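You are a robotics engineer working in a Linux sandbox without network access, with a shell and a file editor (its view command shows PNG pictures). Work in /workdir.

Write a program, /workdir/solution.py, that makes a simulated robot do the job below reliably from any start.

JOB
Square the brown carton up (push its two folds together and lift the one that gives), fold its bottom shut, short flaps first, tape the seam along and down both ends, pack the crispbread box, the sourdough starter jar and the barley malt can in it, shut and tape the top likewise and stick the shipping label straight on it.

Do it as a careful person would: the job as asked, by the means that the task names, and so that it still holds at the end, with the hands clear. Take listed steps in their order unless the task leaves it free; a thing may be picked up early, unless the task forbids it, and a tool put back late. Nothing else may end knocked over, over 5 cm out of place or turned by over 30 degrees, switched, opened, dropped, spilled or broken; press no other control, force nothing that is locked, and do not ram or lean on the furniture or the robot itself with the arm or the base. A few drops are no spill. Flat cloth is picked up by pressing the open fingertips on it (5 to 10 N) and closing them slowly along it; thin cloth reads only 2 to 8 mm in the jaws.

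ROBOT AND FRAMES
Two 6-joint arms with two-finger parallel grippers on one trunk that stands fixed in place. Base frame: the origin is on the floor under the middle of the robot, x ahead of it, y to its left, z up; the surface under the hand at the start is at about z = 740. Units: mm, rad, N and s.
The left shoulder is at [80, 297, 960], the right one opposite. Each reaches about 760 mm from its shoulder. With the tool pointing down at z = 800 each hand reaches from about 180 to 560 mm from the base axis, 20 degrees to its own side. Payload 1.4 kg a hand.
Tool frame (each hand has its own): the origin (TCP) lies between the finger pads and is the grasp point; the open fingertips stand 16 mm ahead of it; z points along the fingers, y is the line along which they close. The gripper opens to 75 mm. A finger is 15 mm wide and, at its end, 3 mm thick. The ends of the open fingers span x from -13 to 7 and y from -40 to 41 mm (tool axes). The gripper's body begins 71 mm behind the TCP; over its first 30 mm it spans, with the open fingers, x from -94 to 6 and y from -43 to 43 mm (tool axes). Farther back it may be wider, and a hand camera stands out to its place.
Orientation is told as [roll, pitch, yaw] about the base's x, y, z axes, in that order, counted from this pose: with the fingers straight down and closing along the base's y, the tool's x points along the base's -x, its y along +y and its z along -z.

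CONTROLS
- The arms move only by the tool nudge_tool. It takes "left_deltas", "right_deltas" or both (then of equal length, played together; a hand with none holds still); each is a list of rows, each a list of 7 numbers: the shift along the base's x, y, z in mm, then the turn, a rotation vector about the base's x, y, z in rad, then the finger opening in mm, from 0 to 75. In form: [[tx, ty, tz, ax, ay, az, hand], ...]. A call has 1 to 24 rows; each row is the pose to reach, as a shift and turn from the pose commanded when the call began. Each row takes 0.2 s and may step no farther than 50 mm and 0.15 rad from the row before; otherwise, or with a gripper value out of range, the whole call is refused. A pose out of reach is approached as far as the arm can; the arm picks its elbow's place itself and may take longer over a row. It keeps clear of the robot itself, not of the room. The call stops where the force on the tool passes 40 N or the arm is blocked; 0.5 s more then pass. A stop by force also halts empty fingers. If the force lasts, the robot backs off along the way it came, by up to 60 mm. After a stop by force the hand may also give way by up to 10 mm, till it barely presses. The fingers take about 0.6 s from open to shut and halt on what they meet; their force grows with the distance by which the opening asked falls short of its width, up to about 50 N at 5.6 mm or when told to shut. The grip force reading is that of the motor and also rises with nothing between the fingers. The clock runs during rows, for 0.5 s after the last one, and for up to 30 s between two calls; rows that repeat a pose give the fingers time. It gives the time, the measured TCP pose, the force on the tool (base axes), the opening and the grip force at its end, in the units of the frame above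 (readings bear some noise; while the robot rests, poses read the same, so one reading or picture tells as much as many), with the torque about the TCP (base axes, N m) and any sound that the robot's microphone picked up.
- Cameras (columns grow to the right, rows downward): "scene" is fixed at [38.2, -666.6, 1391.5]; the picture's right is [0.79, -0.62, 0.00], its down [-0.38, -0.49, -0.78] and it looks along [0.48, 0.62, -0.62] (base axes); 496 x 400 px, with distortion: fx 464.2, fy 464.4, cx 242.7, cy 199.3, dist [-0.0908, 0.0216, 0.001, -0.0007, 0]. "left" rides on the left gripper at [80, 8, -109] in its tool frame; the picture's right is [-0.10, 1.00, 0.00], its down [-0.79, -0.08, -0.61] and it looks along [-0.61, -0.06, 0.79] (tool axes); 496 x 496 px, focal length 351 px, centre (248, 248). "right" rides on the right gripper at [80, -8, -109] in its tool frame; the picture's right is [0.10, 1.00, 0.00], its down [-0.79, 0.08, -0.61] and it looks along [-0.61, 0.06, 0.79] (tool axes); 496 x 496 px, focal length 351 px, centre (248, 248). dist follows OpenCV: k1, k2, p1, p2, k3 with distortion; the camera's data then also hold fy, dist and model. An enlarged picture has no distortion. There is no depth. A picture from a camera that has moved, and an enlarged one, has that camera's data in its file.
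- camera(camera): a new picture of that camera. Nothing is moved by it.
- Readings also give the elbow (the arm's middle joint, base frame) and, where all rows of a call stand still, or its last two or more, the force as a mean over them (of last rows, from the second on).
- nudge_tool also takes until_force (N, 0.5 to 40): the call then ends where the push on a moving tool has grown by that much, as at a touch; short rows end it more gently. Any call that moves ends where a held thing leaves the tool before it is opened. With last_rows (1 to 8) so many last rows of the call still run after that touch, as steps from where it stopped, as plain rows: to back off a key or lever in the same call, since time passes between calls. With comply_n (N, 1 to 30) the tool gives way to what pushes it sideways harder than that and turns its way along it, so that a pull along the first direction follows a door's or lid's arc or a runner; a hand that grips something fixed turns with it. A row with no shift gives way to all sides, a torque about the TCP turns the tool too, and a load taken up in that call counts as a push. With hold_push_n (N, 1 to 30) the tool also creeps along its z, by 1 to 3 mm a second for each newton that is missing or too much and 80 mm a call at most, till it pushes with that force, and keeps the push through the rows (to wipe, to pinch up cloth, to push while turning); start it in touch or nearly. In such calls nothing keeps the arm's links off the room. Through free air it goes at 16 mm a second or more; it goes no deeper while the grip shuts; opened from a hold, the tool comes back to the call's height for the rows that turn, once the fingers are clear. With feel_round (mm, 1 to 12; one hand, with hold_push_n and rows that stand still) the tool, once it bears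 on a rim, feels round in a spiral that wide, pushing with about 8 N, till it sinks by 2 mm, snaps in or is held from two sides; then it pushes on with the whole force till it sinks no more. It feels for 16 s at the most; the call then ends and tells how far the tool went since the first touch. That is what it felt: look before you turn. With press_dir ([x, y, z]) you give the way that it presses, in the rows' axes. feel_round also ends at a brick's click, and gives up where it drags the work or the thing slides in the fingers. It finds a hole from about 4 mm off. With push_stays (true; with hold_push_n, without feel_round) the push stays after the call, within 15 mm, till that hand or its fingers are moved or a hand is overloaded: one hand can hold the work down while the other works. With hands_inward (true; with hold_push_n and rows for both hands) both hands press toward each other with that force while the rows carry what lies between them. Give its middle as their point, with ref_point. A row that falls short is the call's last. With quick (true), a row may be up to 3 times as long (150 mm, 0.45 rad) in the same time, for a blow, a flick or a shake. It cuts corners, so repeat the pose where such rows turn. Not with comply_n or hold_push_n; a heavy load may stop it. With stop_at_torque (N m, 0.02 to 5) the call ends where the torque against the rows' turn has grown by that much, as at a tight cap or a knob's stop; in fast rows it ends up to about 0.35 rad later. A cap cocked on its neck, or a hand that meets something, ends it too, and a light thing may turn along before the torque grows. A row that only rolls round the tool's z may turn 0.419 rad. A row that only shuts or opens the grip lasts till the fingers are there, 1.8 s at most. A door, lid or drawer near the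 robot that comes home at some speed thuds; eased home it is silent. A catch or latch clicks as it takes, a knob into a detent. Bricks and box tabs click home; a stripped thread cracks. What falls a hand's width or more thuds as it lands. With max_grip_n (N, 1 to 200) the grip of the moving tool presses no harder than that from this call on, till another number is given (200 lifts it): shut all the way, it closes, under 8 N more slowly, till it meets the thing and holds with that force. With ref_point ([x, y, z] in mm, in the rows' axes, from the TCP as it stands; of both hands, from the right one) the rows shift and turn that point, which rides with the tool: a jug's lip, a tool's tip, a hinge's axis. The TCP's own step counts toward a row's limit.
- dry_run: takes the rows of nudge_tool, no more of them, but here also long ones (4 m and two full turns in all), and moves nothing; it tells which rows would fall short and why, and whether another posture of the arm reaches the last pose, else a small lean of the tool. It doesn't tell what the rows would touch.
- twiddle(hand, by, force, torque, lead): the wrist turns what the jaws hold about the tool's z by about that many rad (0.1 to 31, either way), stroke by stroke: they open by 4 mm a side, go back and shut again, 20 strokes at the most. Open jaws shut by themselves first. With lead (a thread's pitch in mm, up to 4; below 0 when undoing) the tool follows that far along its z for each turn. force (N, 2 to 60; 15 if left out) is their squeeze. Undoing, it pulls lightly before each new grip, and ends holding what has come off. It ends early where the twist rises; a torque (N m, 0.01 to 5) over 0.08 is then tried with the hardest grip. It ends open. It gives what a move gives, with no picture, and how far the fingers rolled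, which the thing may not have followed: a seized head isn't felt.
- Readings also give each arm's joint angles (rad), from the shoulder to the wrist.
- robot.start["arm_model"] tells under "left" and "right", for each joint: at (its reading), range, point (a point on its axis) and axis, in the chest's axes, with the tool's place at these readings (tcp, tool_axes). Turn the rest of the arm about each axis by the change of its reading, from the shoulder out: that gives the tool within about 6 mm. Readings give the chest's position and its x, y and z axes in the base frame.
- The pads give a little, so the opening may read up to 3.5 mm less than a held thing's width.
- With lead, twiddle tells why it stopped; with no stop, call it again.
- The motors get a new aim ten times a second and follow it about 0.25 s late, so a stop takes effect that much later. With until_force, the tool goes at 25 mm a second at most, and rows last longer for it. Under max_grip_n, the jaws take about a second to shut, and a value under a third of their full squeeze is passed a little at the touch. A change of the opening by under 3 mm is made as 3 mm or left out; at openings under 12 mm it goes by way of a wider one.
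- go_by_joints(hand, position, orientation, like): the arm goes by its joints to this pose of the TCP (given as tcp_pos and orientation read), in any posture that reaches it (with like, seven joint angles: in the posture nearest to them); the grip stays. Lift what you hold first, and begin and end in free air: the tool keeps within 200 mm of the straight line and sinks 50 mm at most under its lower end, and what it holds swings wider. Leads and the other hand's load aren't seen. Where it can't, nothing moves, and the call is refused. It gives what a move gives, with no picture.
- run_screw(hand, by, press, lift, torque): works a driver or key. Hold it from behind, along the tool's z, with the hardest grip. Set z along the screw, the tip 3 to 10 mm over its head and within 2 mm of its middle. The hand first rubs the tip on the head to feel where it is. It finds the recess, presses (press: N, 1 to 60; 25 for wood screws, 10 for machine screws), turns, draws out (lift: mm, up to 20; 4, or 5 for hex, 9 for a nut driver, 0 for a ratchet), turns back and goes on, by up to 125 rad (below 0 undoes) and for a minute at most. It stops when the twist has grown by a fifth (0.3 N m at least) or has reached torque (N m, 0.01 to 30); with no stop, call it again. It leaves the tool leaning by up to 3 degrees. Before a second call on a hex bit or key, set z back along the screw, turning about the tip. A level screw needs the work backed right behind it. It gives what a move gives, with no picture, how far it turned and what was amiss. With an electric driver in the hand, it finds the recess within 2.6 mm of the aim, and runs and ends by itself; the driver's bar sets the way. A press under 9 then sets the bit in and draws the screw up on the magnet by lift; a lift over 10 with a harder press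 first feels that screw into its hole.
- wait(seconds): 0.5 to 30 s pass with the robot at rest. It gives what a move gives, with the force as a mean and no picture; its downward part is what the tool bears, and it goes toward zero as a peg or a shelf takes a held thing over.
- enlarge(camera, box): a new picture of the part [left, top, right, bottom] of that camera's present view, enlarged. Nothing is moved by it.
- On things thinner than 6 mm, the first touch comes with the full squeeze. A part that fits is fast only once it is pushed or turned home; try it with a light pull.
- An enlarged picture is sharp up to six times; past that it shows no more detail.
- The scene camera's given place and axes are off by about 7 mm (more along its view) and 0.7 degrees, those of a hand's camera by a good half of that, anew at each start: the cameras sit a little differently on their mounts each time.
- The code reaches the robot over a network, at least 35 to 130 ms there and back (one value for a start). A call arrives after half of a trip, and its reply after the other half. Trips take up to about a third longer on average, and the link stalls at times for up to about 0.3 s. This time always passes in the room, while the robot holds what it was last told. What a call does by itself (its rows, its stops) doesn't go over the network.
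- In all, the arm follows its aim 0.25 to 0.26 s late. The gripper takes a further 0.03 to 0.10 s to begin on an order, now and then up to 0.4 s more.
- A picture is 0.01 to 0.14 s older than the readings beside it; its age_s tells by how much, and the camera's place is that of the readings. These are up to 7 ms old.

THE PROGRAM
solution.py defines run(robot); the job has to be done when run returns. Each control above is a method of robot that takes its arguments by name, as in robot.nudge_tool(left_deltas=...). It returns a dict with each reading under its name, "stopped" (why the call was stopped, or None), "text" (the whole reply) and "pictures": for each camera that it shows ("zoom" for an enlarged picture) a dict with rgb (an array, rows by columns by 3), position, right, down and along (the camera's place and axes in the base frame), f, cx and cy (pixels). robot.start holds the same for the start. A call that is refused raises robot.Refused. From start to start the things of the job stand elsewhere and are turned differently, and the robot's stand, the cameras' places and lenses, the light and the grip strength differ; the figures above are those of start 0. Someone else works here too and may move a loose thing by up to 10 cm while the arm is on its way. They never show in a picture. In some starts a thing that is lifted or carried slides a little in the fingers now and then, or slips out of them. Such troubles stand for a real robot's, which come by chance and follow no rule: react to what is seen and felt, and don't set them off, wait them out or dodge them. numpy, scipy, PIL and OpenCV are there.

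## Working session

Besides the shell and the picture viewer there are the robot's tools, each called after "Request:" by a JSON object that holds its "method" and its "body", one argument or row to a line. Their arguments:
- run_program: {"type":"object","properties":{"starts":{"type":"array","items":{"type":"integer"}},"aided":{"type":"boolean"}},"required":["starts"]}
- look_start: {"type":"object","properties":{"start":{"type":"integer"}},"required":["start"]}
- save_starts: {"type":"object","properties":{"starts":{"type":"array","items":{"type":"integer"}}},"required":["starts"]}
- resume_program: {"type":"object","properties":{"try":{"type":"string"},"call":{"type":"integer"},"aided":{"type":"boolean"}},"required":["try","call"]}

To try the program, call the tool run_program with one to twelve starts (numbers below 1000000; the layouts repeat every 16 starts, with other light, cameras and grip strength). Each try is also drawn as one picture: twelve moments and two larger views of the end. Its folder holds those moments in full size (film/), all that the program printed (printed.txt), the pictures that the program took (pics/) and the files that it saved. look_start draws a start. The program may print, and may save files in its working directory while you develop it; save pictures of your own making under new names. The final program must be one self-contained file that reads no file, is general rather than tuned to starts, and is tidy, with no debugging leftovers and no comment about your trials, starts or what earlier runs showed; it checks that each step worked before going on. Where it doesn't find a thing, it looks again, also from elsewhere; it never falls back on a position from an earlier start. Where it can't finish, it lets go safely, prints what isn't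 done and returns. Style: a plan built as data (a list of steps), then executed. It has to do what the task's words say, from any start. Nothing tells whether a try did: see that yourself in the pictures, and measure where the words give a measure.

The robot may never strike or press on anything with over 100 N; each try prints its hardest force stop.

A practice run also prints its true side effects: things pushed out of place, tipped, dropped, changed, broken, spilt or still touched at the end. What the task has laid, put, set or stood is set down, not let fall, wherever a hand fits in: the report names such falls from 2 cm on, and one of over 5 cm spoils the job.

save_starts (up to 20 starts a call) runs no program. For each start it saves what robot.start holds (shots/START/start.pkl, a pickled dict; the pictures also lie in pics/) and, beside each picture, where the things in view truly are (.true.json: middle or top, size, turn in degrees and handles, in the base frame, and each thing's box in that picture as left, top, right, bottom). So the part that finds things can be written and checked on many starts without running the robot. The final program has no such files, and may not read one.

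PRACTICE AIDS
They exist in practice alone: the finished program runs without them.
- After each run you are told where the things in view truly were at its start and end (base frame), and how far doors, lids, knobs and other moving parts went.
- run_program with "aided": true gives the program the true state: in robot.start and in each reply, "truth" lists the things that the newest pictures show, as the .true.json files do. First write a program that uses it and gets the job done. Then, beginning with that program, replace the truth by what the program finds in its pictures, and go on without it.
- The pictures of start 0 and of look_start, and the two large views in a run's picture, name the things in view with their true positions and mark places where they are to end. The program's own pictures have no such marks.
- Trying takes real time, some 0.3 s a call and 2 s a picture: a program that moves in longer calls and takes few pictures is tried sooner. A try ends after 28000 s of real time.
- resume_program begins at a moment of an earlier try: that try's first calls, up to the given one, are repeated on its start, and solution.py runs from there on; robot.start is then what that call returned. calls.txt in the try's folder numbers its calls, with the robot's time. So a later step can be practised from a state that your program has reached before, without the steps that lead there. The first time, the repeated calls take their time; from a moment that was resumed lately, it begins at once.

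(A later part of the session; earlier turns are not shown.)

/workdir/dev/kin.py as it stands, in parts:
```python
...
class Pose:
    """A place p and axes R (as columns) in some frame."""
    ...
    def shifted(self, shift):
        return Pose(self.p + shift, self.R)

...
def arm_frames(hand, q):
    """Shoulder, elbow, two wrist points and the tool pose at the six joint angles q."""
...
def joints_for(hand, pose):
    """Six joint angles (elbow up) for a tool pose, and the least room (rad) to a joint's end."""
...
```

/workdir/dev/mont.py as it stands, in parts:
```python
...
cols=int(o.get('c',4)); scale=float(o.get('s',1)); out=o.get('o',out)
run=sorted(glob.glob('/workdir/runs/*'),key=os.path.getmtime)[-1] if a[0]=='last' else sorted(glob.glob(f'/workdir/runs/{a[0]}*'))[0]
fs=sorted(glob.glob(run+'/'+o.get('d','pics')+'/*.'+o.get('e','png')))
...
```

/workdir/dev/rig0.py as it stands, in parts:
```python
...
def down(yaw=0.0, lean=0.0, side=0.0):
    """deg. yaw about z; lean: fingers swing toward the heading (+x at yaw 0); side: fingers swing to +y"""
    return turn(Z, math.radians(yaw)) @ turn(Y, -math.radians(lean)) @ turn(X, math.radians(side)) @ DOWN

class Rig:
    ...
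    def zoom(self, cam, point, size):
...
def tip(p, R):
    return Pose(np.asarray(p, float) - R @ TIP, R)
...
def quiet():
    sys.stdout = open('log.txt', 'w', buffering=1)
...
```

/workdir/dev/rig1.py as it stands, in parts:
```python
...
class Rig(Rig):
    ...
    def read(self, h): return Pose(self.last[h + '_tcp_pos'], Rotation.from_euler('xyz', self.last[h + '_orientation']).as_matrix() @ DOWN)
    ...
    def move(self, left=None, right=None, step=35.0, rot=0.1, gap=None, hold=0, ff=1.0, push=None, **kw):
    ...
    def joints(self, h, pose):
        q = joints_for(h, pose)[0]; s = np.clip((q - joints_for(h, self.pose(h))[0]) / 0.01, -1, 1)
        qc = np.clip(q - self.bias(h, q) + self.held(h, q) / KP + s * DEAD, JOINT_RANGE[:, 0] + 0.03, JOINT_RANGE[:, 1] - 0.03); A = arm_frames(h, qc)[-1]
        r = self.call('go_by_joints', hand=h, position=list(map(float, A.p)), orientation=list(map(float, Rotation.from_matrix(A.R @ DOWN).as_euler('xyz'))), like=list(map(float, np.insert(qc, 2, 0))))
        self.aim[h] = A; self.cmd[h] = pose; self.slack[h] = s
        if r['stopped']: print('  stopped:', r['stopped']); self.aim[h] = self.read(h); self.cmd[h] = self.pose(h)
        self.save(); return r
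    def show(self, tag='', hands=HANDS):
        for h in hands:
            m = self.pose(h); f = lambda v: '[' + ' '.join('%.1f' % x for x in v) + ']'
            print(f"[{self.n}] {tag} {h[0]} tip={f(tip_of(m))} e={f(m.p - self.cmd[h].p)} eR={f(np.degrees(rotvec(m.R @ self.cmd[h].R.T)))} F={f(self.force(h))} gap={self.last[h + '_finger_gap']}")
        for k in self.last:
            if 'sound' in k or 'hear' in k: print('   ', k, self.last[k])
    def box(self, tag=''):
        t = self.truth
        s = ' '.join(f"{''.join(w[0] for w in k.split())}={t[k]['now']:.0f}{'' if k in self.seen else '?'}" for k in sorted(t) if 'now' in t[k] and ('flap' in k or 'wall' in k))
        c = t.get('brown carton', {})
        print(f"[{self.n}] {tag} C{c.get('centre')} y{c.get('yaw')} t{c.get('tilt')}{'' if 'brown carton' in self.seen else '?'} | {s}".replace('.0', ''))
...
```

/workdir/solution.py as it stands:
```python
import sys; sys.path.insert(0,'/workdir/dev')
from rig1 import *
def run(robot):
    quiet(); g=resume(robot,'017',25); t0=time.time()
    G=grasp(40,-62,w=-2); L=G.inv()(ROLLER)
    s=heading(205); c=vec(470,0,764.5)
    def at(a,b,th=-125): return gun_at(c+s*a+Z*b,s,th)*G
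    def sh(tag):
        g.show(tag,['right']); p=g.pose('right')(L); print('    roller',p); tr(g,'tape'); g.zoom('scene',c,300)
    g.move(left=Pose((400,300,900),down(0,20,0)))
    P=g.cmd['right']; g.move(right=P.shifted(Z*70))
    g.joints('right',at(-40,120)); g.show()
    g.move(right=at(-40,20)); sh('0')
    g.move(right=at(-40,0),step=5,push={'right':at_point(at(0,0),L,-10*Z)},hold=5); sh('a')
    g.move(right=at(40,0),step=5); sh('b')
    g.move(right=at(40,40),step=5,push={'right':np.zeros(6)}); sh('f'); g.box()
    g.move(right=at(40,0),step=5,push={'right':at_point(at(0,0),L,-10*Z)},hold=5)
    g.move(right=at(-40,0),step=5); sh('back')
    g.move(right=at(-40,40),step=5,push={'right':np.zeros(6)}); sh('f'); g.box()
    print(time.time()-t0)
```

Request:
{"method": "resume_program", "body": {
  "try": "017_start4",
  "call": 25,
  "aided": true
}}

```text
start 4: the program crashed; ended at 41 s after 3 calls; force stops 0; side effects: pk gun is still touched; picture: runs/019_start4/film.png
truly, at the start (base frame, mm): crispbread box middle [374.0, 374.0, 773.0], turned -178.0 degrees; brown carton inside top [400.0, 75.0, 818.0], turned -90.0 degrees; sourdough starter jar middle [333.0, -216.0, 776.0], turned -179.0 degrees; barley malt can middle [304.0, -420.0, 775.0], turned 76.0 degrees; shipping label middle [520.0, 345.0, 815.0], turned -90.0 degrees; brown carton back bottom flap middle [356.0, -75.0, 751.0], turned to 0.0 degrees (shut 90.0, open 0.0); brown carton front bottom flap middle [356.0, 75.0, 742.0], turned to 0.0 degrees (shut 90.0, open 0.0); brown carton back wall middle [445.0, -75.0, 751.0], turned to 178.0 degrees (shut 90.0, open 0.0); brown carton left bottom flap middle [360.0, 110.0, 748.0], turned to 0.0 degrees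 (shut 90.0, open 0.0); brown carton left wall middle [445.0, 110.0, 748.0], turned to 2.0 degrees (shut 90.0, open 0.0); brown carton back top flap middle [534.0, -75.0, 751.0], turned to 0.0 degrees (shut 90.0, open 0.0); brown carton left top flap middle [530.0, 110.0, 748.0], turned to 0.0 degrees (shut 90.0, open 0.0); brown carton front top flap middle [534.0, 75.0, 742.0], turned to 0.0 degrees (shut 90.0, open 0.0); label feeder middle [546.0, 345.0, 777.0], turned -90.0 degrees; bakery door lever middle [139.0, 586.0, 1021.0], turned to -0.0 degrees (shut 0.0, open 40.0)
truly, at the end (base frame, mm): brown carton middle [445.0, 75.0, 742.0], turned -90.0 degrees; crispbread box middle [374.0, 374.0, 773.0], turned -178.0 degrees; brown carton inside top [400.0, 75.0, 818.0], turned -90.0 degrees; sourdough starter jar middle [333.0, -216.0, 776.0], turned -179.0 degrees; barley malt can middle [304.0, -420.0, 775.0], turned 76.0 degrees; shipping label middle [520.0, 345.0, 815.0], turned -90.0 degrees; red tape gun middle [449.0, 1.0, 992.0], turned 46.0 degrees; label feeder middle [546.0, 345.0, 777.0], turned -90.0 degrees; brown carton left bottom flap middle [360.0, 110.0, 748.0], turned to -0.0 degrees (shut 90.0, open 0.0); brown carton left wall middle [445.0, 110.0, 748.0], turned to 2.0 degrees (shut 90.0, open 0.0); brown carton left top flap middle [530.0, 110.0, 748.0], turned to -0.0 degrees (shut 90.0, open 0.0); brown carton front bottom flap middle [356.0, 75.0, 742.0], turned to 0.1 degrees (shut 90.0, open 0.0); brown carton front top flap middle [534.0, 75.0, 742.0], turned to 0.0 degrees (shut 90.0, open 0.0); brown carton back wall middle [445.0, -75.0, 751.0], turned to 178.0 degrees (shut 90.0, open 0.0); brown carton back bottom flap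 middle [356.0, -75.0, 751.0], turned to 0.4 degrees (shut 90.0, open 0.0); brown carton back top flap middle [534.0, -75.0, 751.0], turned to 0.0 degrees (shut 90.0, open 0.0)
truly, parts that move: brown carton back bottom flap turns from 90 (shut) to 0 (open) degrees: 0 at the start, 0 to 0.4 on the way, 0.4 at the end; brown carton front bottom flap turns from 90 (shut) to 0 (open) degrees: 0 at the start, 0 to 0.1 on the way, 0.1 at the end; brown carton back wall turns from 90 (shut) to 0 (open) degrees: 178 at the start, 178 to 178 on the way, 178 at the end; brown carton left bottom flap turns from 90 (shut) to 0 (open) degrees: 0 at the start, 0 to 0 on the way, -0 at the end; brown carton left wall turns from 90 (shut) to 0 (open) degrees: 2 at the start, 2 to 2 on the way, 2 at the end; brown carton back top flap turns from 90 (shut) to 0 (open) degrees: 0 at the start, 0 to 0 on the way, 0 at the end; brown carton left top flap turns from 90 (shut) to 0 (open) degrees: 0 at the start, 0 to 0 on the way, -0 at the end; brown carton front top flap turns from 90 (shut) to 0 (open) degrees: 0 at the start, 0 to 0 on the way, 0 at the end
Traceback (most recent call last):
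  File "solution.py", line 12, in run
    g.joints('right',at(-40,120)); g.show()
    ~~~~~~~~^^^^^^^^^^^^^^^^^^^^^
  File "/workdir/dev/rig1.py", line 91, in joints
    r = self.call('go_by_joints', hand=h, position=list(map(float, A.p)), orientation=list(map(float, Rotation.from_matrix(A.R @ DOWN).as_euler('xyz'))), like=list(map(float, np.insert(qc, 2, 0))))
  File "/workdir/dev/rig0.py", line 29, in call
    r = getattr(self.robot, name)(**kw)
Refused: it found no way there; nothing moved
```

```bash
cd /workdir; dev/l; dev/mont.py last c=3
```

```text
/workdir/runs/019_start4
           ~~~~~~~~~~~~^^
Refused: it found no way there; nothing movedTraceback (most recent call last):
  File "/workdir/dev/mont.py", line 20, in <module>
    w=int(max(i.width for i in ims)*scale); h=int(max(i.height for i in ims)*scale)
          ~~~^^^^^^^^^^^^^^^^^^^^^^
ValueError: max() iterable argument is empty
```

View /workdir/tmp/a.png

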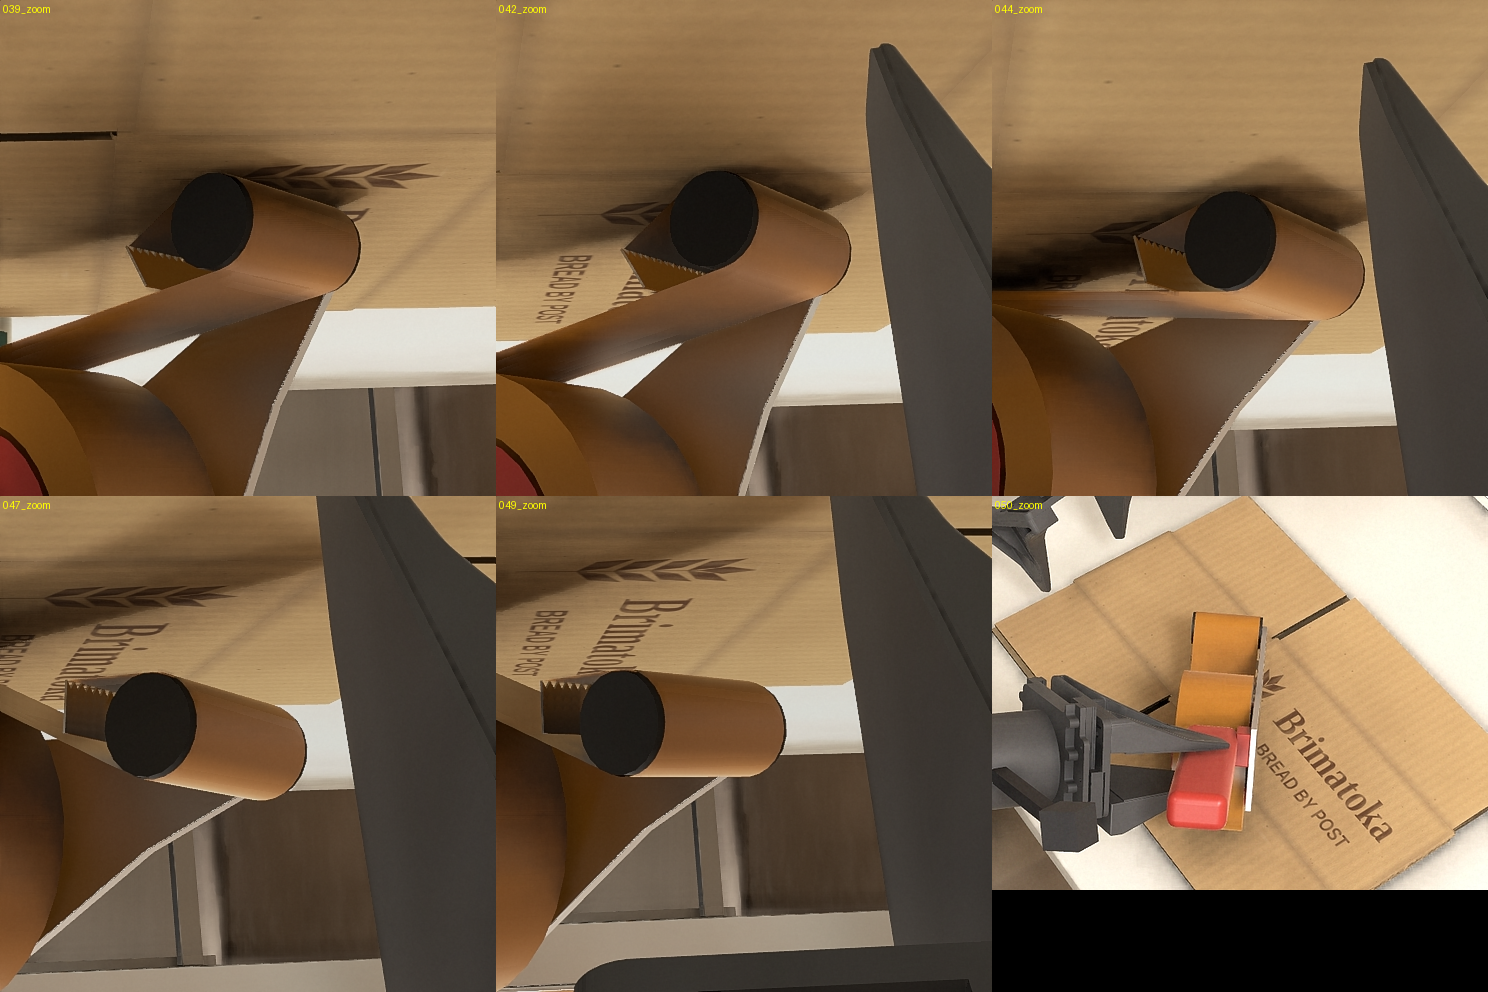

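```bash
cd /workdir; sed -i 's|^run=sorted|import pathlib; pathlib.Path("/workdir/"+out).unlink(missing_ok=True)\nrun=sorted|' dev/mont.py; cat >> dev/rig1.py <<'E'
def jpath(h,*poses):
    qs=[p if isinstance(p,np.ndarray) else joints_for(h,p)[0] for p in poses]; out=[]
    for a,b in zip(qs,qs[1:]):
        n=max(1,int(np.ceil(np.abs(b-a).max()/0.07))); out+=[arm_frames(h,a+(b-a)*(i+1)/n)[-1] for i in range(n)]
    return out
E
python3 - <<'E'
s=open('/workdir/solution.py').read()
s=s.replace("g.joints('right',at(-40,120)); g.show()","w=jpath('right',g.cmd['right'],Pose((450,-100,1000),down(0,30,0)),at(-40,100)); print('low',min(p(L)[2] for p in w)); g.move(right=w); g.show()")
open('/workdir/solution.py','w').write(s)
E
dev/mock -v | grep -E "low|mock|!!"
```

```text
mock ok, sim s 34
low 857.0115581966882
```

Request:
{"method": "resume_program", "body": {
  "try": "017_start4",
  "call": 25,
  "aided": true
}}

```text
start 4: the program ran to its end; ended at 70 s after 17 calls; force stops 0; side effects: pk gun is still touched; picture: runs/020_start4/film.png
truly, at the start (base frame, mm): crispbread box middle [374.0, 374.0, 773.0], turned -178.0 degrees; brown carton inside top [400.0, 75.0, 818.0], turned -90.0 degrees; sourdough starter jar middle [333.0, -216.0, 776.0], turned -179.0 degrees; barley malt can middle [304.0, -420.0, 775.0], turned 76.0 degrees; shipping label middle [520.0, 345.0, 815.0], turned -90.0 degrees; brown carton back bottom flap middle [356.0, -75.0, 751.0], turned to 0.0 degrees (shut 90.0, open 0.0); brown carton front bottom flap middle [356.0, 75.0, 742.0], turned to 0.0 degrees (shut 90.0, open 0.0); brown carton back wall middle [445.0, -75.0, 751.0], turned to 178.0 degrees (shut 90.0, open 0.0); brown carton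 left bottom flap middle [360.0, 110.0, 748.0], turned to 0.0 degrees (shut 90.0, open 0.0); brown carton left wall middle [445.0, 110.0, 748.0], turned to 2.0 degrees (shut 90.0, open 0.0); brown carton back top flap middle [534.0, -75.0, 751.0], turned to 0.0 degrees (shut 90.0, open 0.0); brown carton left top flap middle [530.0, 110.0, 748.0], turned to 0.0 degrees (shut 90.0, open 0.0); brown carton front top flap middle [534.0, 75.0, 742.0], turned to 0.0 degrees (shut 90.0, open 0.0); label feeder middle [546.0, 345.0, 777.0], turned -90.0 degrees; bakery door lever middle [139.0, 586.0, 1021.0], turned to -0.0 degrees (shut 0.0, open 40.0)
truly, at the end (base frame, mm): brown carton middle [445.0, 75.0, 742.0], turned -90.0 degrees; crispbread box middle [374.0, 374.0, 773.0], turned -178.0 degrees; brown carton inside top [400.0, 75.0, 818.0], turned -90.0 degrees; sourdough starter jar middle [333.0, -216.0, 776.0], turned -179.0 degrees; barley malt can middle [304.0, -420.0, 775.0], turned 76.0 degrees; shipping label middle [520.0, 345.0, 815.0], turned -90.0 degrees; red tape gun middle [469.0, -2.0, 930.0], turned 20.0 degrees; label feeder middle [546.0, 345.0, 777.0], turned -90.0 degrees; brown carton back wall middle [445.0, -75.0, 751.0], turned to 178.0 degrees (shut 90.0, open 0.0); brown carton back bottom flap middle [356.0, -75.0, 751.0], turned to 0.4 degrees (shut 90.0, open 0.0); brown carton left wall middle [445.0, 110.0, 748.0], turned to 2.0 degrees (shut 90.0, open 0.0); brown carton left bottom flap middle [360.0, 110.0, 748.0], turned to -0.0 degrees (shut 90.0, open 0.0); brown carton right wall middle [445.0, -110.0, 744.0], turned to 2.0 degrees (shut 90.0, open 0.0); brown carton back top flap middle [534.0, -75.0, 751.0], turned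 to 0.4 degrees (shut 90.0, open 0.0); brown carton front bottom flap middle [356.0, 75.0, 742.0], turned to 0.1 degrees (shut 90.0, open 0.0); brown carton left top flap middle [530.0, 110.0, 748.0], turned to -0.0 degrees (shut 90.0, open 0.0)
truly, parts that move: brown carton back bottom flap turns from 90 (shut) to 0 (open) degrees: 0 at the start, 0 to 0.4 on the way, 0.4 at the end; brown carton front bottom flap turns from 90 (shut) to 0 (open) degrees: 0 at the start, 0 to 0.1 on the way, 0.1 at the end; brown carton back wall turns from 90 (shut) to 0 (open) degrees: 178 at the start, 178 to 178 on the way, 178 at the end; brown carton left bottom flap turns from 90 (shut) to 0 (open) degrees: 0 at the start, 0 to 0 on the way, -0 at the end; brown carton left wall turns from 90 (shut) to 0 (open) degrees: 2 at the start, 2 to 2 on the way, 2 at the end; brown carton back top flap turns from 90 (shut) to 0 (open) degrees: 0 at the start, 0 to 0.4 on the way, 0.4 at the end; brown carton left top flap turns from 90 (shut) to 0 (open) degrees: 0 at the start, 0 to 0 on the way, -0 at the end; brown carton front top flap turns from 90 (shut) to 0 (open) degrees: 0 at the start, 0 to 0.1 on the way, 0.1 at the end
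```

```bash
cd /workdir; dev/l; dev/mont.py last c=3
```

```text
/workdir/runs/020_start4
low 857.0115581966882
[29]  l tip=[407.1 300.5 884.2] e=[-1.0 0.3 -1.7] eR=[0.2 0.7 0.8] F=[0.2 -0.6 -1.8] gap=75.0
[29]  r tip=[423.6 -7.1 1037.2] e=[-0.3 0.9 1.2] eR=[-0.6 -0.4 0.1] F=[0.7 0.9 -0.9] gap=21.9
[30] 0 r tip=[418.6 -8.2 956.5] e=[-5.0 -0.3 0.5] eR=[-0.2 1.9 -0.1] F=[-0.4 -1.0 -2.7] gap=21.9
    roller [495.26  15.81 782.14]
    red tape gun {'centre': [461.0, 1.0, 920.0], 'size': [307.0, 125.0, 58.0], 'yaw': 22.0, 'tilt': 89, 'foot_top_z': [757.0, 1083.0], 'handles': [[400.0, -25.0, 988.0]]} 
[32] a r tip=[423.1 -6.4 939.6] e=[-0.7 1.4 3.4] eR=[0.7 0.6 -0.3] F=[-1.1 -0.4 7.6] gap=21.9
    roller [503.78  20.12 767.47]
    red tape gun {'centre': [467.0, 5.0, 908.0], 'size': [307.0, 125.0, 58.0], 'yaw': 24.0, 'tilt': 90, 'foot_top_z': [747.0, 1069.0], 'handles': [[404.0, -23.0, 973.0]]} 
[34] b r tip=[354.5 -40.2 936.4] e=[2.8 1.4 0.1] eR=[0.5 -2.1 0.5] F=[4.0 1.4 3.9] gap=21.9
    roller [442.9  -13.03 768.21]
    red tape gun {'centre': [401.0, -27.0, 906.0], 'size': [307.0, 125.0, 58.0], 'yaw': 23.0, 'tilt': 89, 'foot_top_z': [747.0, 1066.0], 'handles': [[335.0, -56.0, 968.0]]} 
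[36] f r tip=[349.4 -41.7 973.4] e=[-1.8 0.0 -2.7] eR=[0.2 -0.0 0.6] F=[0.2 1.8 -7.9] gap=21.9
    roller [431.56 -15.37 801.89]
    red tape gun {'centre': [394.0, -31.0, 938.0], 'size': [307.0, 125.0, 58.0], 'yaw': 23.0, 'tilt': 89, 'foot_top_z': [776.0, 1100.0], 'handles': [[331.0, -58.0, 1004.0]]} 
[37]  C[445, 75, 742] y-90 t0 | bbf=0 btf=0? bw=178 fbf=0 ftf=0 lbf=-0 ltf=-0 lw=2 rbf=0? rtf=-0? rw=2
[39] back r tip=[421.3 -8.3 939.2] e=[-2.3 -0.6 2.9] eR=[0.7 1.4 0.2] F=[-5.0 -1.6 5.8] gap=21.9
    roller [499.53  18.91 765.99]
    red tape gun {'centre': [467.0, 2.0, 908.0], 'size': [307.0, 125.0, 58.0], 'yaw': 25.0, 'tilt': 90, 'foot_top_z': [747.0, 1069.0], 'handles': [[404.0, -27.0, 974.0]]} 
[41] f r tip=[424.5 -8.5 966.0] e=[0.8 -0.3 -9.9] eR=[-1.2 2.0 -0.8] F=[0.3 -0.2 -6.6] gap=21.9
    roller [501.19  11.83 791.14]
    red tape gun {'centre': [469.0, -2.0, 929.0], 'size': [307.0, 125.0, 58.0], 'yaw': 20.0, 'tilt': 88, 'foot_top_z': [766.0, 1092.0], 'handles': [[407.0, -26.0, 998.0]]} 
[42]  C[445, 75, 742] y-90 t0 | bbf=0 btf=0 bw=178 fbf=0 ftf=0? lbf=-0 ltf=-0 lw=2 rbf=0? rtf=-0? rw=2
75.2830023765564
/workdir/runs/020_start4 6 (1488, 788)
```

View /workdir/tmp/a.png

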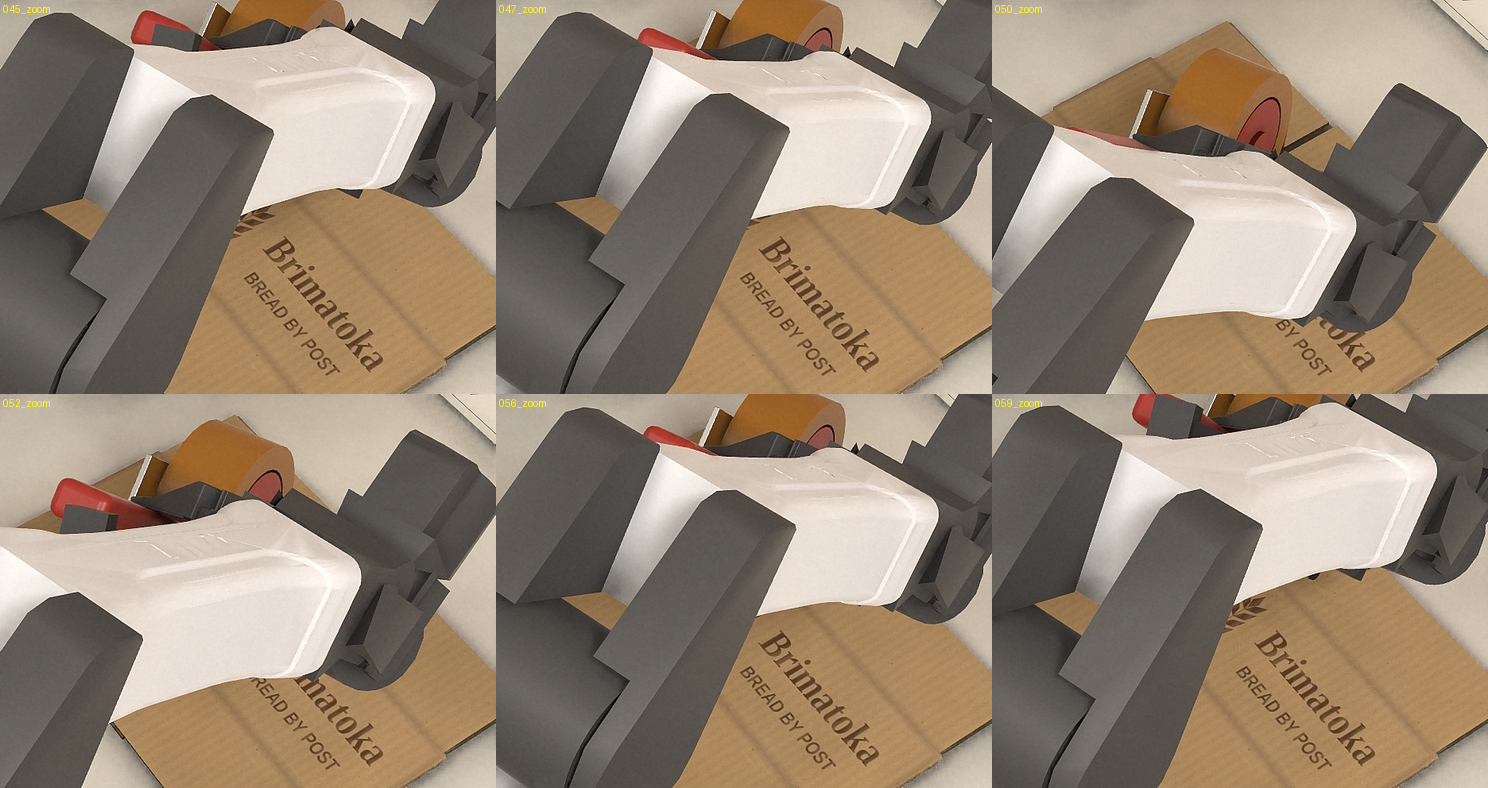

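View /workdir/runs/020_start4/film.png

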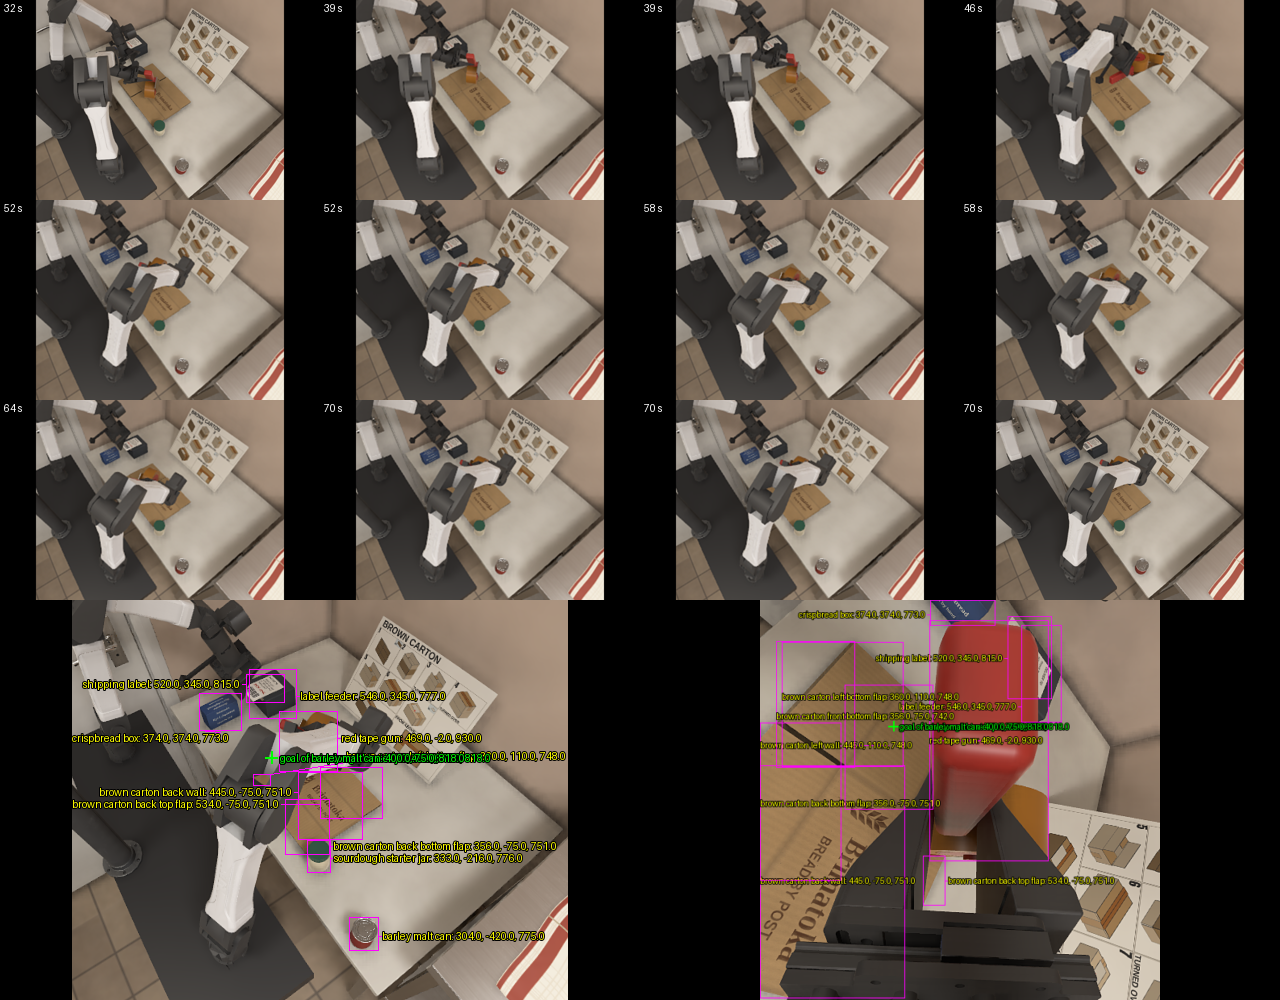

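```bash
cd /workdir; cat runs/009_start4/solution.py | tail -n +3; echo ----; cat runs/011_start4/solution.py | tail -n +3; echo ---; cat runs/012_start4/solution.py | tail -n +3; cat runs/012_start4/log.txt | cut -c1-170
```

```text
def run(robot):
    quiet(); g=Rig(robot,4); t0=time.time()
    RL=down(0,30,-35); RR=down(0,20,35)
    g.joints('left',tip((400,215,900),RL)); g.joints('right',tip((440,-205,900),RR))
    g.move(left=tip((440,190,770),RL),right=tip((450,-200,770),RR),gap={'left':0,'right':0},step=25)
    g.move(left=tip((440,190,742),RL),right=tip((450,-200,748),RR),step=8); g.show()
    g.move(right=tip((450,-175,748),RR),step=4); g.show(); g.box()
    g.move(right=tip((450,-165,750),RR),step=4); g.show(); g.box()
    for th in (5,10,20,30,45,60,75,90):
        a=math.radians(th); r=132
        g.move(right=tip((450,-33-r*math.cos(a),747+r*math.sin(a)),RR),step=6); g.show(th,['right']); g.box(th)
        if th in (10,45,90): g.zoom('scene',(445,0,780),600)
    g.show()
    print(time.time()-t0)
----
def run(robot):
    quiet(); g=resume(robot,'009',5); t0=time.time()
    RL=down(0,30,-35); RR=down(0,20,35)
    g.move(right=tip((450,-173,750),RR),step=4); g.show()
    for f in (6,12,18,24,30,35):
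        g.move(push={'left':vec(0,-f,0),'right':vec(0,f,0.6)},hold=4); g.show(f); g.box(); print(qerr(g,'left'),qerr(g,'right'))
        if g.truth['left wall']['now']>10: break
    g.zoom('scene',(445,0,780),600); g.pic('right')
    print(time.time()-t0)
---
def run(robot):
    quiet(); g=resume(robot,'011',11); t0=time.time()
    RL=down(0,30,-35); RR=down(0,20,35)
    for z in (756,762,770,780,795):
        g.move(right=tip((450,-173,z),RR),step=2); g.show(z); g.box(); print(g.truth['right wall']['centre'],g.truth['back wall']['centre'])
        if g.truth['left wall']['now']>10: break
    g.zoom('scene',(445,0,780),600); g.pic('right')
    print(time.time()-t0)
[12] 756 l tip=[437.2 181.6 746.6] e=[-2.8 -8.2 4.4] eR=[-1.6 0.4 0.3] F=[-2.8 28.6 6.4] gap=0.0
[12] 756 r tip=[443.8 -167.2 752.1] e=[-6.0 5.6 -4.0] eR=[1.0 0.8 0.5] F=[0.9 -28.5 -3.8] gap=0.0
[12]  C[446, 81, 742] y-91 t0 | bbf=0 btf=0 bw=177 fbf=0 ftf=0? lbf=0 ltf=0 lw=3 rw=3
[444.0, -105.0, 746.0] [445.0, -69.0, 754.0]
[13] 762 l tip=[437.2 181.5 746.7] e=[-2.8 -8.3 4.5] eR=[-1.6 0.4 0.3] F=[-1.4 28.4 3.7] gap=0.0
[13] 762 r tip=[447.6 -166.6 760.9] e=[-2.2 6.1 -1.2] eR=[1.0 0.5 0.5] F=[-0.5 -28.7 -1.4] gap=0.0
[13]  C[447, 81, 742] y-90 t0 | bbf=0 btf=0 bw=174 fbf=0 ftf=0? lbf=0 ltf=0 lw=6 rw=6
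[447.0, -104.0, 750.0] [447.0, -68.0, 763.0]
[14] 770 l tip=[437.1 181.4 746.6] e=[-2.9 -8.4 4.4] eR=[-1.6 0.4 0.2] F=[-1.2 28.0 3.3] gap=0.0
[14] 770 r tip=[452.9 -165.3 774.9] e=[2.9 7.3 4.5] eR=[1.5 -0.5 0.7] F=[-0.8 -28.2 -0.2] gap=0.0
[14]  C[448, 80, 742] y-89 t0 | bbf=0 btf=0 bw=168 fbf=0 ftf=0? lbf=0 ltf=0 lw=12 rw=12
[451.0, -103.0, 757.0] [451.0, -66.0, 777.0]
10.484492301940918
```

```bash
cd /workdir; cat > solution.py <<'E'
import sys; sys.path.insert(0,'/workdir/dev')
from rig1 import *
def run(robot):
    quiet(); g=Rig(robot,4); t0=time.time()
    RL=down(0,25,-50); RR=down(0,20,40); G=36; be=math.radians(50)
    LO=vec(-3,-G/2,16); UP=vec(-3,G/2,16)
    def lo(p): return Pose(vec(*p)-RR@LO,RR)
    def hook(th,yB=-29):
        t=math.radians(th); b=(G*math.cos(be)-3.5*(1+math.cos(t)))/math.sin(t)
        a=min(G/math.sin(be)-3,G*math.sin(be)+b*math.cos(t)-3.5*math.sin(t))
        return Pose(vec(450,yB-146.5*math.cos(t)+a,743.5+146.5*math.sin(t)+3.5)-RR@UP,RR)
    g.move(left=jpath('left',g.cmd['left'],tip((430,205,900),RL)),right=jpath('right',g.cmd['right'],lo((450,-200,900))),gap={'left':0,'right':G})
    g.move(left=tip((440,190,770),RL),right=lo((450,-200,770)),step=25)
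    g.move(left=tip((440,190,742),RL),right=lo((450,-200,747)),step=8); g.show()
    g.move(right=lo((450,-173,749)),step=4); g.show()
    g.move(push={'left':vec(0,-30,0),'right':vec(0,30,0.6)},hold=8); g.show(); g.box()
    g.move(right=lo((450,-173,770)),step=2); g.show(); g.box(); g.zoom('scene',(445,-100,780),400)
    for th,f,d in ((20,14,0),(30,8,1),(45,5,2),(60,4,3),(75,3,4),(90,3,4),(105,2,4),(115,2,3)):
        g.move(right=hook(th),push={'left':vec(0,-f,0),'right':vec(0,f,-d)},step=5); g.show(th); g.box()
        if th in (45,115): g.zoom('scene',(445,0,800),600)
    g.move(right=[hook(100),hook(90),hook(85).shifted(vec(0,-10,25))],push={'left':vec(0,0,0),'right':vec(0,0,0)},step=6); g.show(); g.box()
    g.zoom('scene',(445,0,800),600)
    print(time.time()-t0)
E
dev/mock
```

```text
mock ok, sim s 33
```

Request:
{"method": "run_program", "body": {
  "starts": [4],
  "aided": true
}}

```text
start 4: the program ran to its end; ended at 34 s after 19 calls; force stops 0; side effects: pk carton left is still touched; picture: runs/021_start4/film.png
truly, at the start (base frame, mm): crispbread box middle [374.0, 374.0, 773.0], turned -178.0 degrees; brown carton inside top [400.0, 75.0, 818.0], turned -90.0 degrees; sourdough starter jar middle [333.0, -216.0, 776.0], turned -179.0 degrees; barley malt can middle [304.0, -420.0, 775.0], turned 76.0 degrees; shipping label middle [520.0, 345.0, 815.0], turned -90.0 degrees; brown carton back bottom flap middle [356.0, -75.0, 751.0], turned to 0.0 degrees (shut 90.0, open 0.0); brown carton front bottom flap middle [356.0, 75.0, 742.0], turned to 0.0 degrees (shut 90.0, open 0.0); brown carton back wall middle [445.0, -75.0, 751.0], turned to 178.0 degrees (shut 90.0, open 0.0); brown carton left bottom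 flap middle [360.0, 110.0, 748.0], turned to 0.0 degrees (shut 90.0, open 0.0); brown carton left wall middle [445.0, 110.0, 748.0], turned to 2.0 degrees (shut 90.0, open 0.0); brown carton back top flap middle [534.0, -75.0, 751.0], turned to 0.0 degrees (shut 90.0, open 0.0); brown carton left top flap middle [530.0, 110.0, 748.0], turned to 0.0 degrees (shut 90.0, open 0.0); brown carton front top flap middle [534.0, 75.0, 742.0], turned to 0.0 degrees (shut 90.0, open 0.0); label feeder middle [546.0, 345.0, 777.0], turned -90.0 degrees; bakery door lever middle [139.0, 586.0, 1021.0], turned to -0.0 degrees (shut 0.0, open 40.0)
truly, at the end (base frame, mm): crispbread box middle [374.0, 374.0, 773.0], turned -178.0 degrees; brown carton inside top [402.0, 112.0, 818.0], turned -92.0 degrees; sourdough starter jar middle [334.0, -206.0, 776.0], turned 175.0 degrees; barley malt can middle [304.0, -420.0, 775.0], turned 76.0 degrees; shipping label middle [520.0, 345.0, 815.0], turned -90.0 degrees; brown carton left wall middle [448.0, 145.0, 748.0], turned to 2.0 degrees (shut 90.0, open 0.0); brown carton left bottom flap middle [363.0, 148.0, 748.0], turned to 0.0 degrees (shut 90.0, open 0.0); brown carton front bottom flap middle [358.0, 113.0, 742.0], turned to 0.1 degrees (shut 90.0, open 0.0); brown carton left top flap middle [532.0, 143.0, 748.0], turned to 0.0 degrees (shut 90.0, open 0.0); brown carton front top flap middle [535.0, 108.0, 742.0], turned to 0.0 degrees (shut 90.0, open 0.0); brown carton back wall middle [442.0, -39.0, 751.0], turned to 178.0 degrees (shut 90.0, open 0.0); brown carton right wall middle [441.0, -75.0, 744.0], turned to 2.0 degrees (shut 90.0, open 0.0); brown carton back bottom flap middle [353.0, -37.0, 751.0], turned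 to 0.0 degrees (shut 90.0, open 0.0); brown carton back top flap middle [531.0, -42.0, 751.0], turned to 0.0 degrees (shut 90.0, open 0.0); brown carton right bottom flap middle [356.0, -72.0, 744.0], turned to -0.0 degrees (shut 90.0, open 0.0); brown carton right top flap middle [526.0, -77.0, 744.0], turned to -0.0 degrees (shut 90.0, open 0.0)
truly, parts that move: brown carton back bottom flap turns from 90 (shut) to 0 (open) degrees: 0 at the start, 0 to 0 on the way, 0 at the end; brown carton front bottom flap turns from 90 (shut) to 0 (open) degrees: 0 at the start, 0 to 0.1 on the way, 0.1 at the end; brown carton back wall turns from 90 (shut) to 0 (open) degrees: 178 at the start, 178 to 178 on the way, 178 at the end; brown carton left bottom flap turns from 90 (shut) to 0 (open) degrees: 0 at the start, 0 to 0 on the way, 0 at the end; brown carton left wall turns from 90 (shut) to 0 (open) degrees: 2 at the start, 2 to 2 on the way, 2 at the end; brown carton back top flap turns from 90 (shut) to 0 (open) degrees: 0 at the start, 0 to 0 on the way, 0 at the end; brown carton left top flap turns from 90 (shut) to 0 (open) degrees: 0 at the start, 0 to 0 on the way, 0 at the end; brown carton front top flap turns from 90 (shut) to 0 (open) degrees: 0 at the start, 0 to 0 on the way, 0 at the end
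```

```bash
cd /workdir; dev/l; dev/mont.py last c=4 s=0.75
```

```text
/workdir/runs/021_start4
[3]  l tip=[438.0 189.5 752.8] e=[-2.0 -0.5 10.8] eR=[-0.5 0.3 0.2] F=[-12.2 1.9 12.8] gap=0.0
[3]  r tip=[445.0 -187.3 759.1] e=[-1.1 -1.1 1.1] eR=[-0.1 -0.8 0.3] F=[-0.6 0.0 3.1] gap=36.0
[4]  l tip=[438.3 189.2 752.9] e=[-1.7 -0.8 10.8] eR=[-0.6 0.2 0.1] F=[-11.2 1.5 10.0] gap=0.0
[4]  r tip=[445.5 -162.0 759.0] e=[-0.6 -2.8 -0.8] eR=[0.0 0.2 -0.5] F=[3.1 -1.6 -1.4] gap=36.0
[5]  l tip=[399.9 108.3 790.7] e=[-36.8 -78.6 44.7] eR=[-18.0 4.2 -11.7] F=[-2.9 0.0 1.7] gap=0.0
[5]  r tip=[398.7 -63.5 811.5] e=[-43.7 91.4 47.6] eR=[20.4 4.8 13.1] F=[3.0 -1.1 -3.2] gap=36.0
[5]  CNone yNone tNone? | bbf=0 btf=0 bw=178 fbf=0 ftf=0 lbf=0 ltf=0 lw=2
[6]  l tip=[399.2 107.6 791.7] e=[-37.4 -79.3 45.7] eR=[-18.5 4.4 -11.9] F=[-3.5 -0.8 2.0] gap=0.0
[6]  r tip=[399.2 -63.0 832.2] e=[-43.1 91.9 47.3] eR=[20.7 5.7 13.0] F=[-0.9 0.0 -2.8] gap=36.0
[6]  CNone yNone tNone? | bbf=0 btf=0 bw=178 fbf=0 ftf=0 lbf=0 ltf=0 lw=2
[8] 20 l tip=[416.4 140.1 766.5] e=[-21.7 -48.0 22.6] eR=[-10.0 4.0 -5.8] F=[-3.1 -1.1 1.7] gap=0.0
[8] 20 r tip=[430.4 -78.9 812.1] e=[-21.7 54.9 23.7] eR=[11.2 1.6 7.8] F=[-3.7 1.0 -0.3] gap=36.0
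[8]  CNone yNone tNone? | bbf=0 btf=0 bw=178 fbf=0 ftf=0 lbf=0 ltf=0 lw=2 rw=2
[9] 30 l tip=[426.7 158.0 755.6] e=[-12.3 -30.9 12.6] eR=[-5.9 2.7 -3.1] F=[-3.1 -1.5 2.0] gap=0.0
[9] 30 r tip=[436.2 -91.5 814.6] e=[-16.5 32.7 4.4] eR=[5.6 2.2 4.4] F=[-0.7 -0.1 -3.2] gap=36.0
[9]  CNone yNone tNone? | bbf=0 btf=0 bw=178 fbf=0 ftf=0 lbf=0 ltf=0 lw=2 rw=2
[10] 45 l tip=[431.5 166.1 751.8] e=[-7.8 -23.1 9.1] eR=[-4.4 2.1 -2.0] F=[-1.8 -1.9 1.6] gap=0.0
[10] 45 r tip=[440.3 -89.5 833.9] e=[-12.9 14.0 -5.9] eR=[2.1 2.5 1.9] F=[0.1 -0.1 -3.3] gap=36.0
[10]  CNone yNone tNone? | bbf=0 btf=0 bw=178 fbf=0 ftf=0 lbf=0 ltf=0 lw=2 rw=2
[12] 60 l tip=[432.6 167.7 751.7] e=[-6.7 -21.5 9.0] eR=[-4.3 2.0 -1.8] F=[-2.6 -1.5 3.2] gap=0.0
[12] 60 r tip=[440.4 -73.5 849.8] e=[-12.8 7.5 -13.0] eR=[0.6 3.2 1.1] F=[0.1 -1.3 -2.9] gap=36.0
[12]  CNone yNone tNone? | bbf=0 btf=0 bw=178 fbf=0 ftf=0 lbf=0 ltf=0 lw=2 rbf=-0 rtf=-0 rw=2
[13] 75 l tip=[433.6 169.3 751.2] e=[-5.8 -19.9 8.5] eR=[-4.1 1.7 -1.7] F=[-4.1 -1.7 3.1] gap=0.0
[13] 75 r tip=[438.9 -50.2 857.7] e=[-14.3 1.5 -19.3] eR=[-1.2 3.6 0.6] F=[-1.3 -0.7 -2.7] gap=36.0
[13]  CNone yNone tNone? | bbf=0 btf=0 bw=178 fbf=0 ftf=0 lbf=0 ltf=0 lw=2 rbf=-0 rtf=-0 rw=2
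[14] 90 l tip=[433.9 169.6 751.2] e=[-5.5 -19.6 8.5] eR=[-4.1 1.7 -1.7] F=[-4.1 -1.4 2.6] gap=0.0
[14] 90 r tip=[442.8 -17.5 870.5] e=[-10.6 1.3 -11.8] eR=[-0.8 2.4 0.3] F=[-4.8 -2.3 0.4] gap=36.0
[14]  CNone yNone tNone? | bbf=0 btf=0 bw=178 fbf=0 ftf=0 lbf=0 ltf=0 lw=2 rbf=-0 rtf=-0 rw=2
[15] 105 l tip=[434.7 171.4 750.9] e=[-4.8 -17.9 8.2] eR=[-3.9 1.6 -1.4] F=[-2.1 -1.5 4.1] gap=0.0
[15] 105 r tip=[442.7 10.9 861.2] e=[-10.8 -2.6 -15.8] eR=[-1.7 2.6 0.0] F=[-5.2 -3.5 0.0] gap=36.0
[15]  CNone yNone tNone? | bbf=0 btf=0 bw=178 fbf=0 ftf=0 lbf=0 ltf=0 lw=2 rbf=-0 rtf=-0 rw=2
[16] 115 l tip=[434.9 171.7 750.8] e=[-4.6 -17.6 8.2] eR=[-3.8 1.6 -1.3] F=[-2.1 -1.1 3.9] gap=0.0
[16] 115 r tip=[445.2 32.8 859.5] e=[-8.5 -0.7 -9.0] eR=[-1.1 1.8 -0.1] F=[-5.7 -3.9 1.2] gap=36.0
[16]  CNone yNone tNone? | bbf=0 btf=0 bw=178 fbf=0 ftf=0 lbf=0 ltf=0 lw=2 rbf=-0 rtf=-0 rw=2
[18]  l tip=[436.6 174.6 750.2] e=[-3.0 -14.8 7.6] eR=[-3.6 1.5 -0.9] F=[-3.2 -2.3 4.4] gap=0.0
[18]  r tip=[451.5 -40.5 898.1] e=[-2.2 -0.6 -8.7] eR=[-0.9 1.0 0.4] F=[1.4 1.1 -2.9] gap=36.0
[18]  CNone yNone tNone? | bbf=0 btf=0 bw=178 fbf=0 ftf=0 lbf=0 ltf=0 lw=2 rbf=-0 rtf=-0 rw=2
61.00239682197571
/workdir/runs/021_start4 4 (1488, 295)
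```

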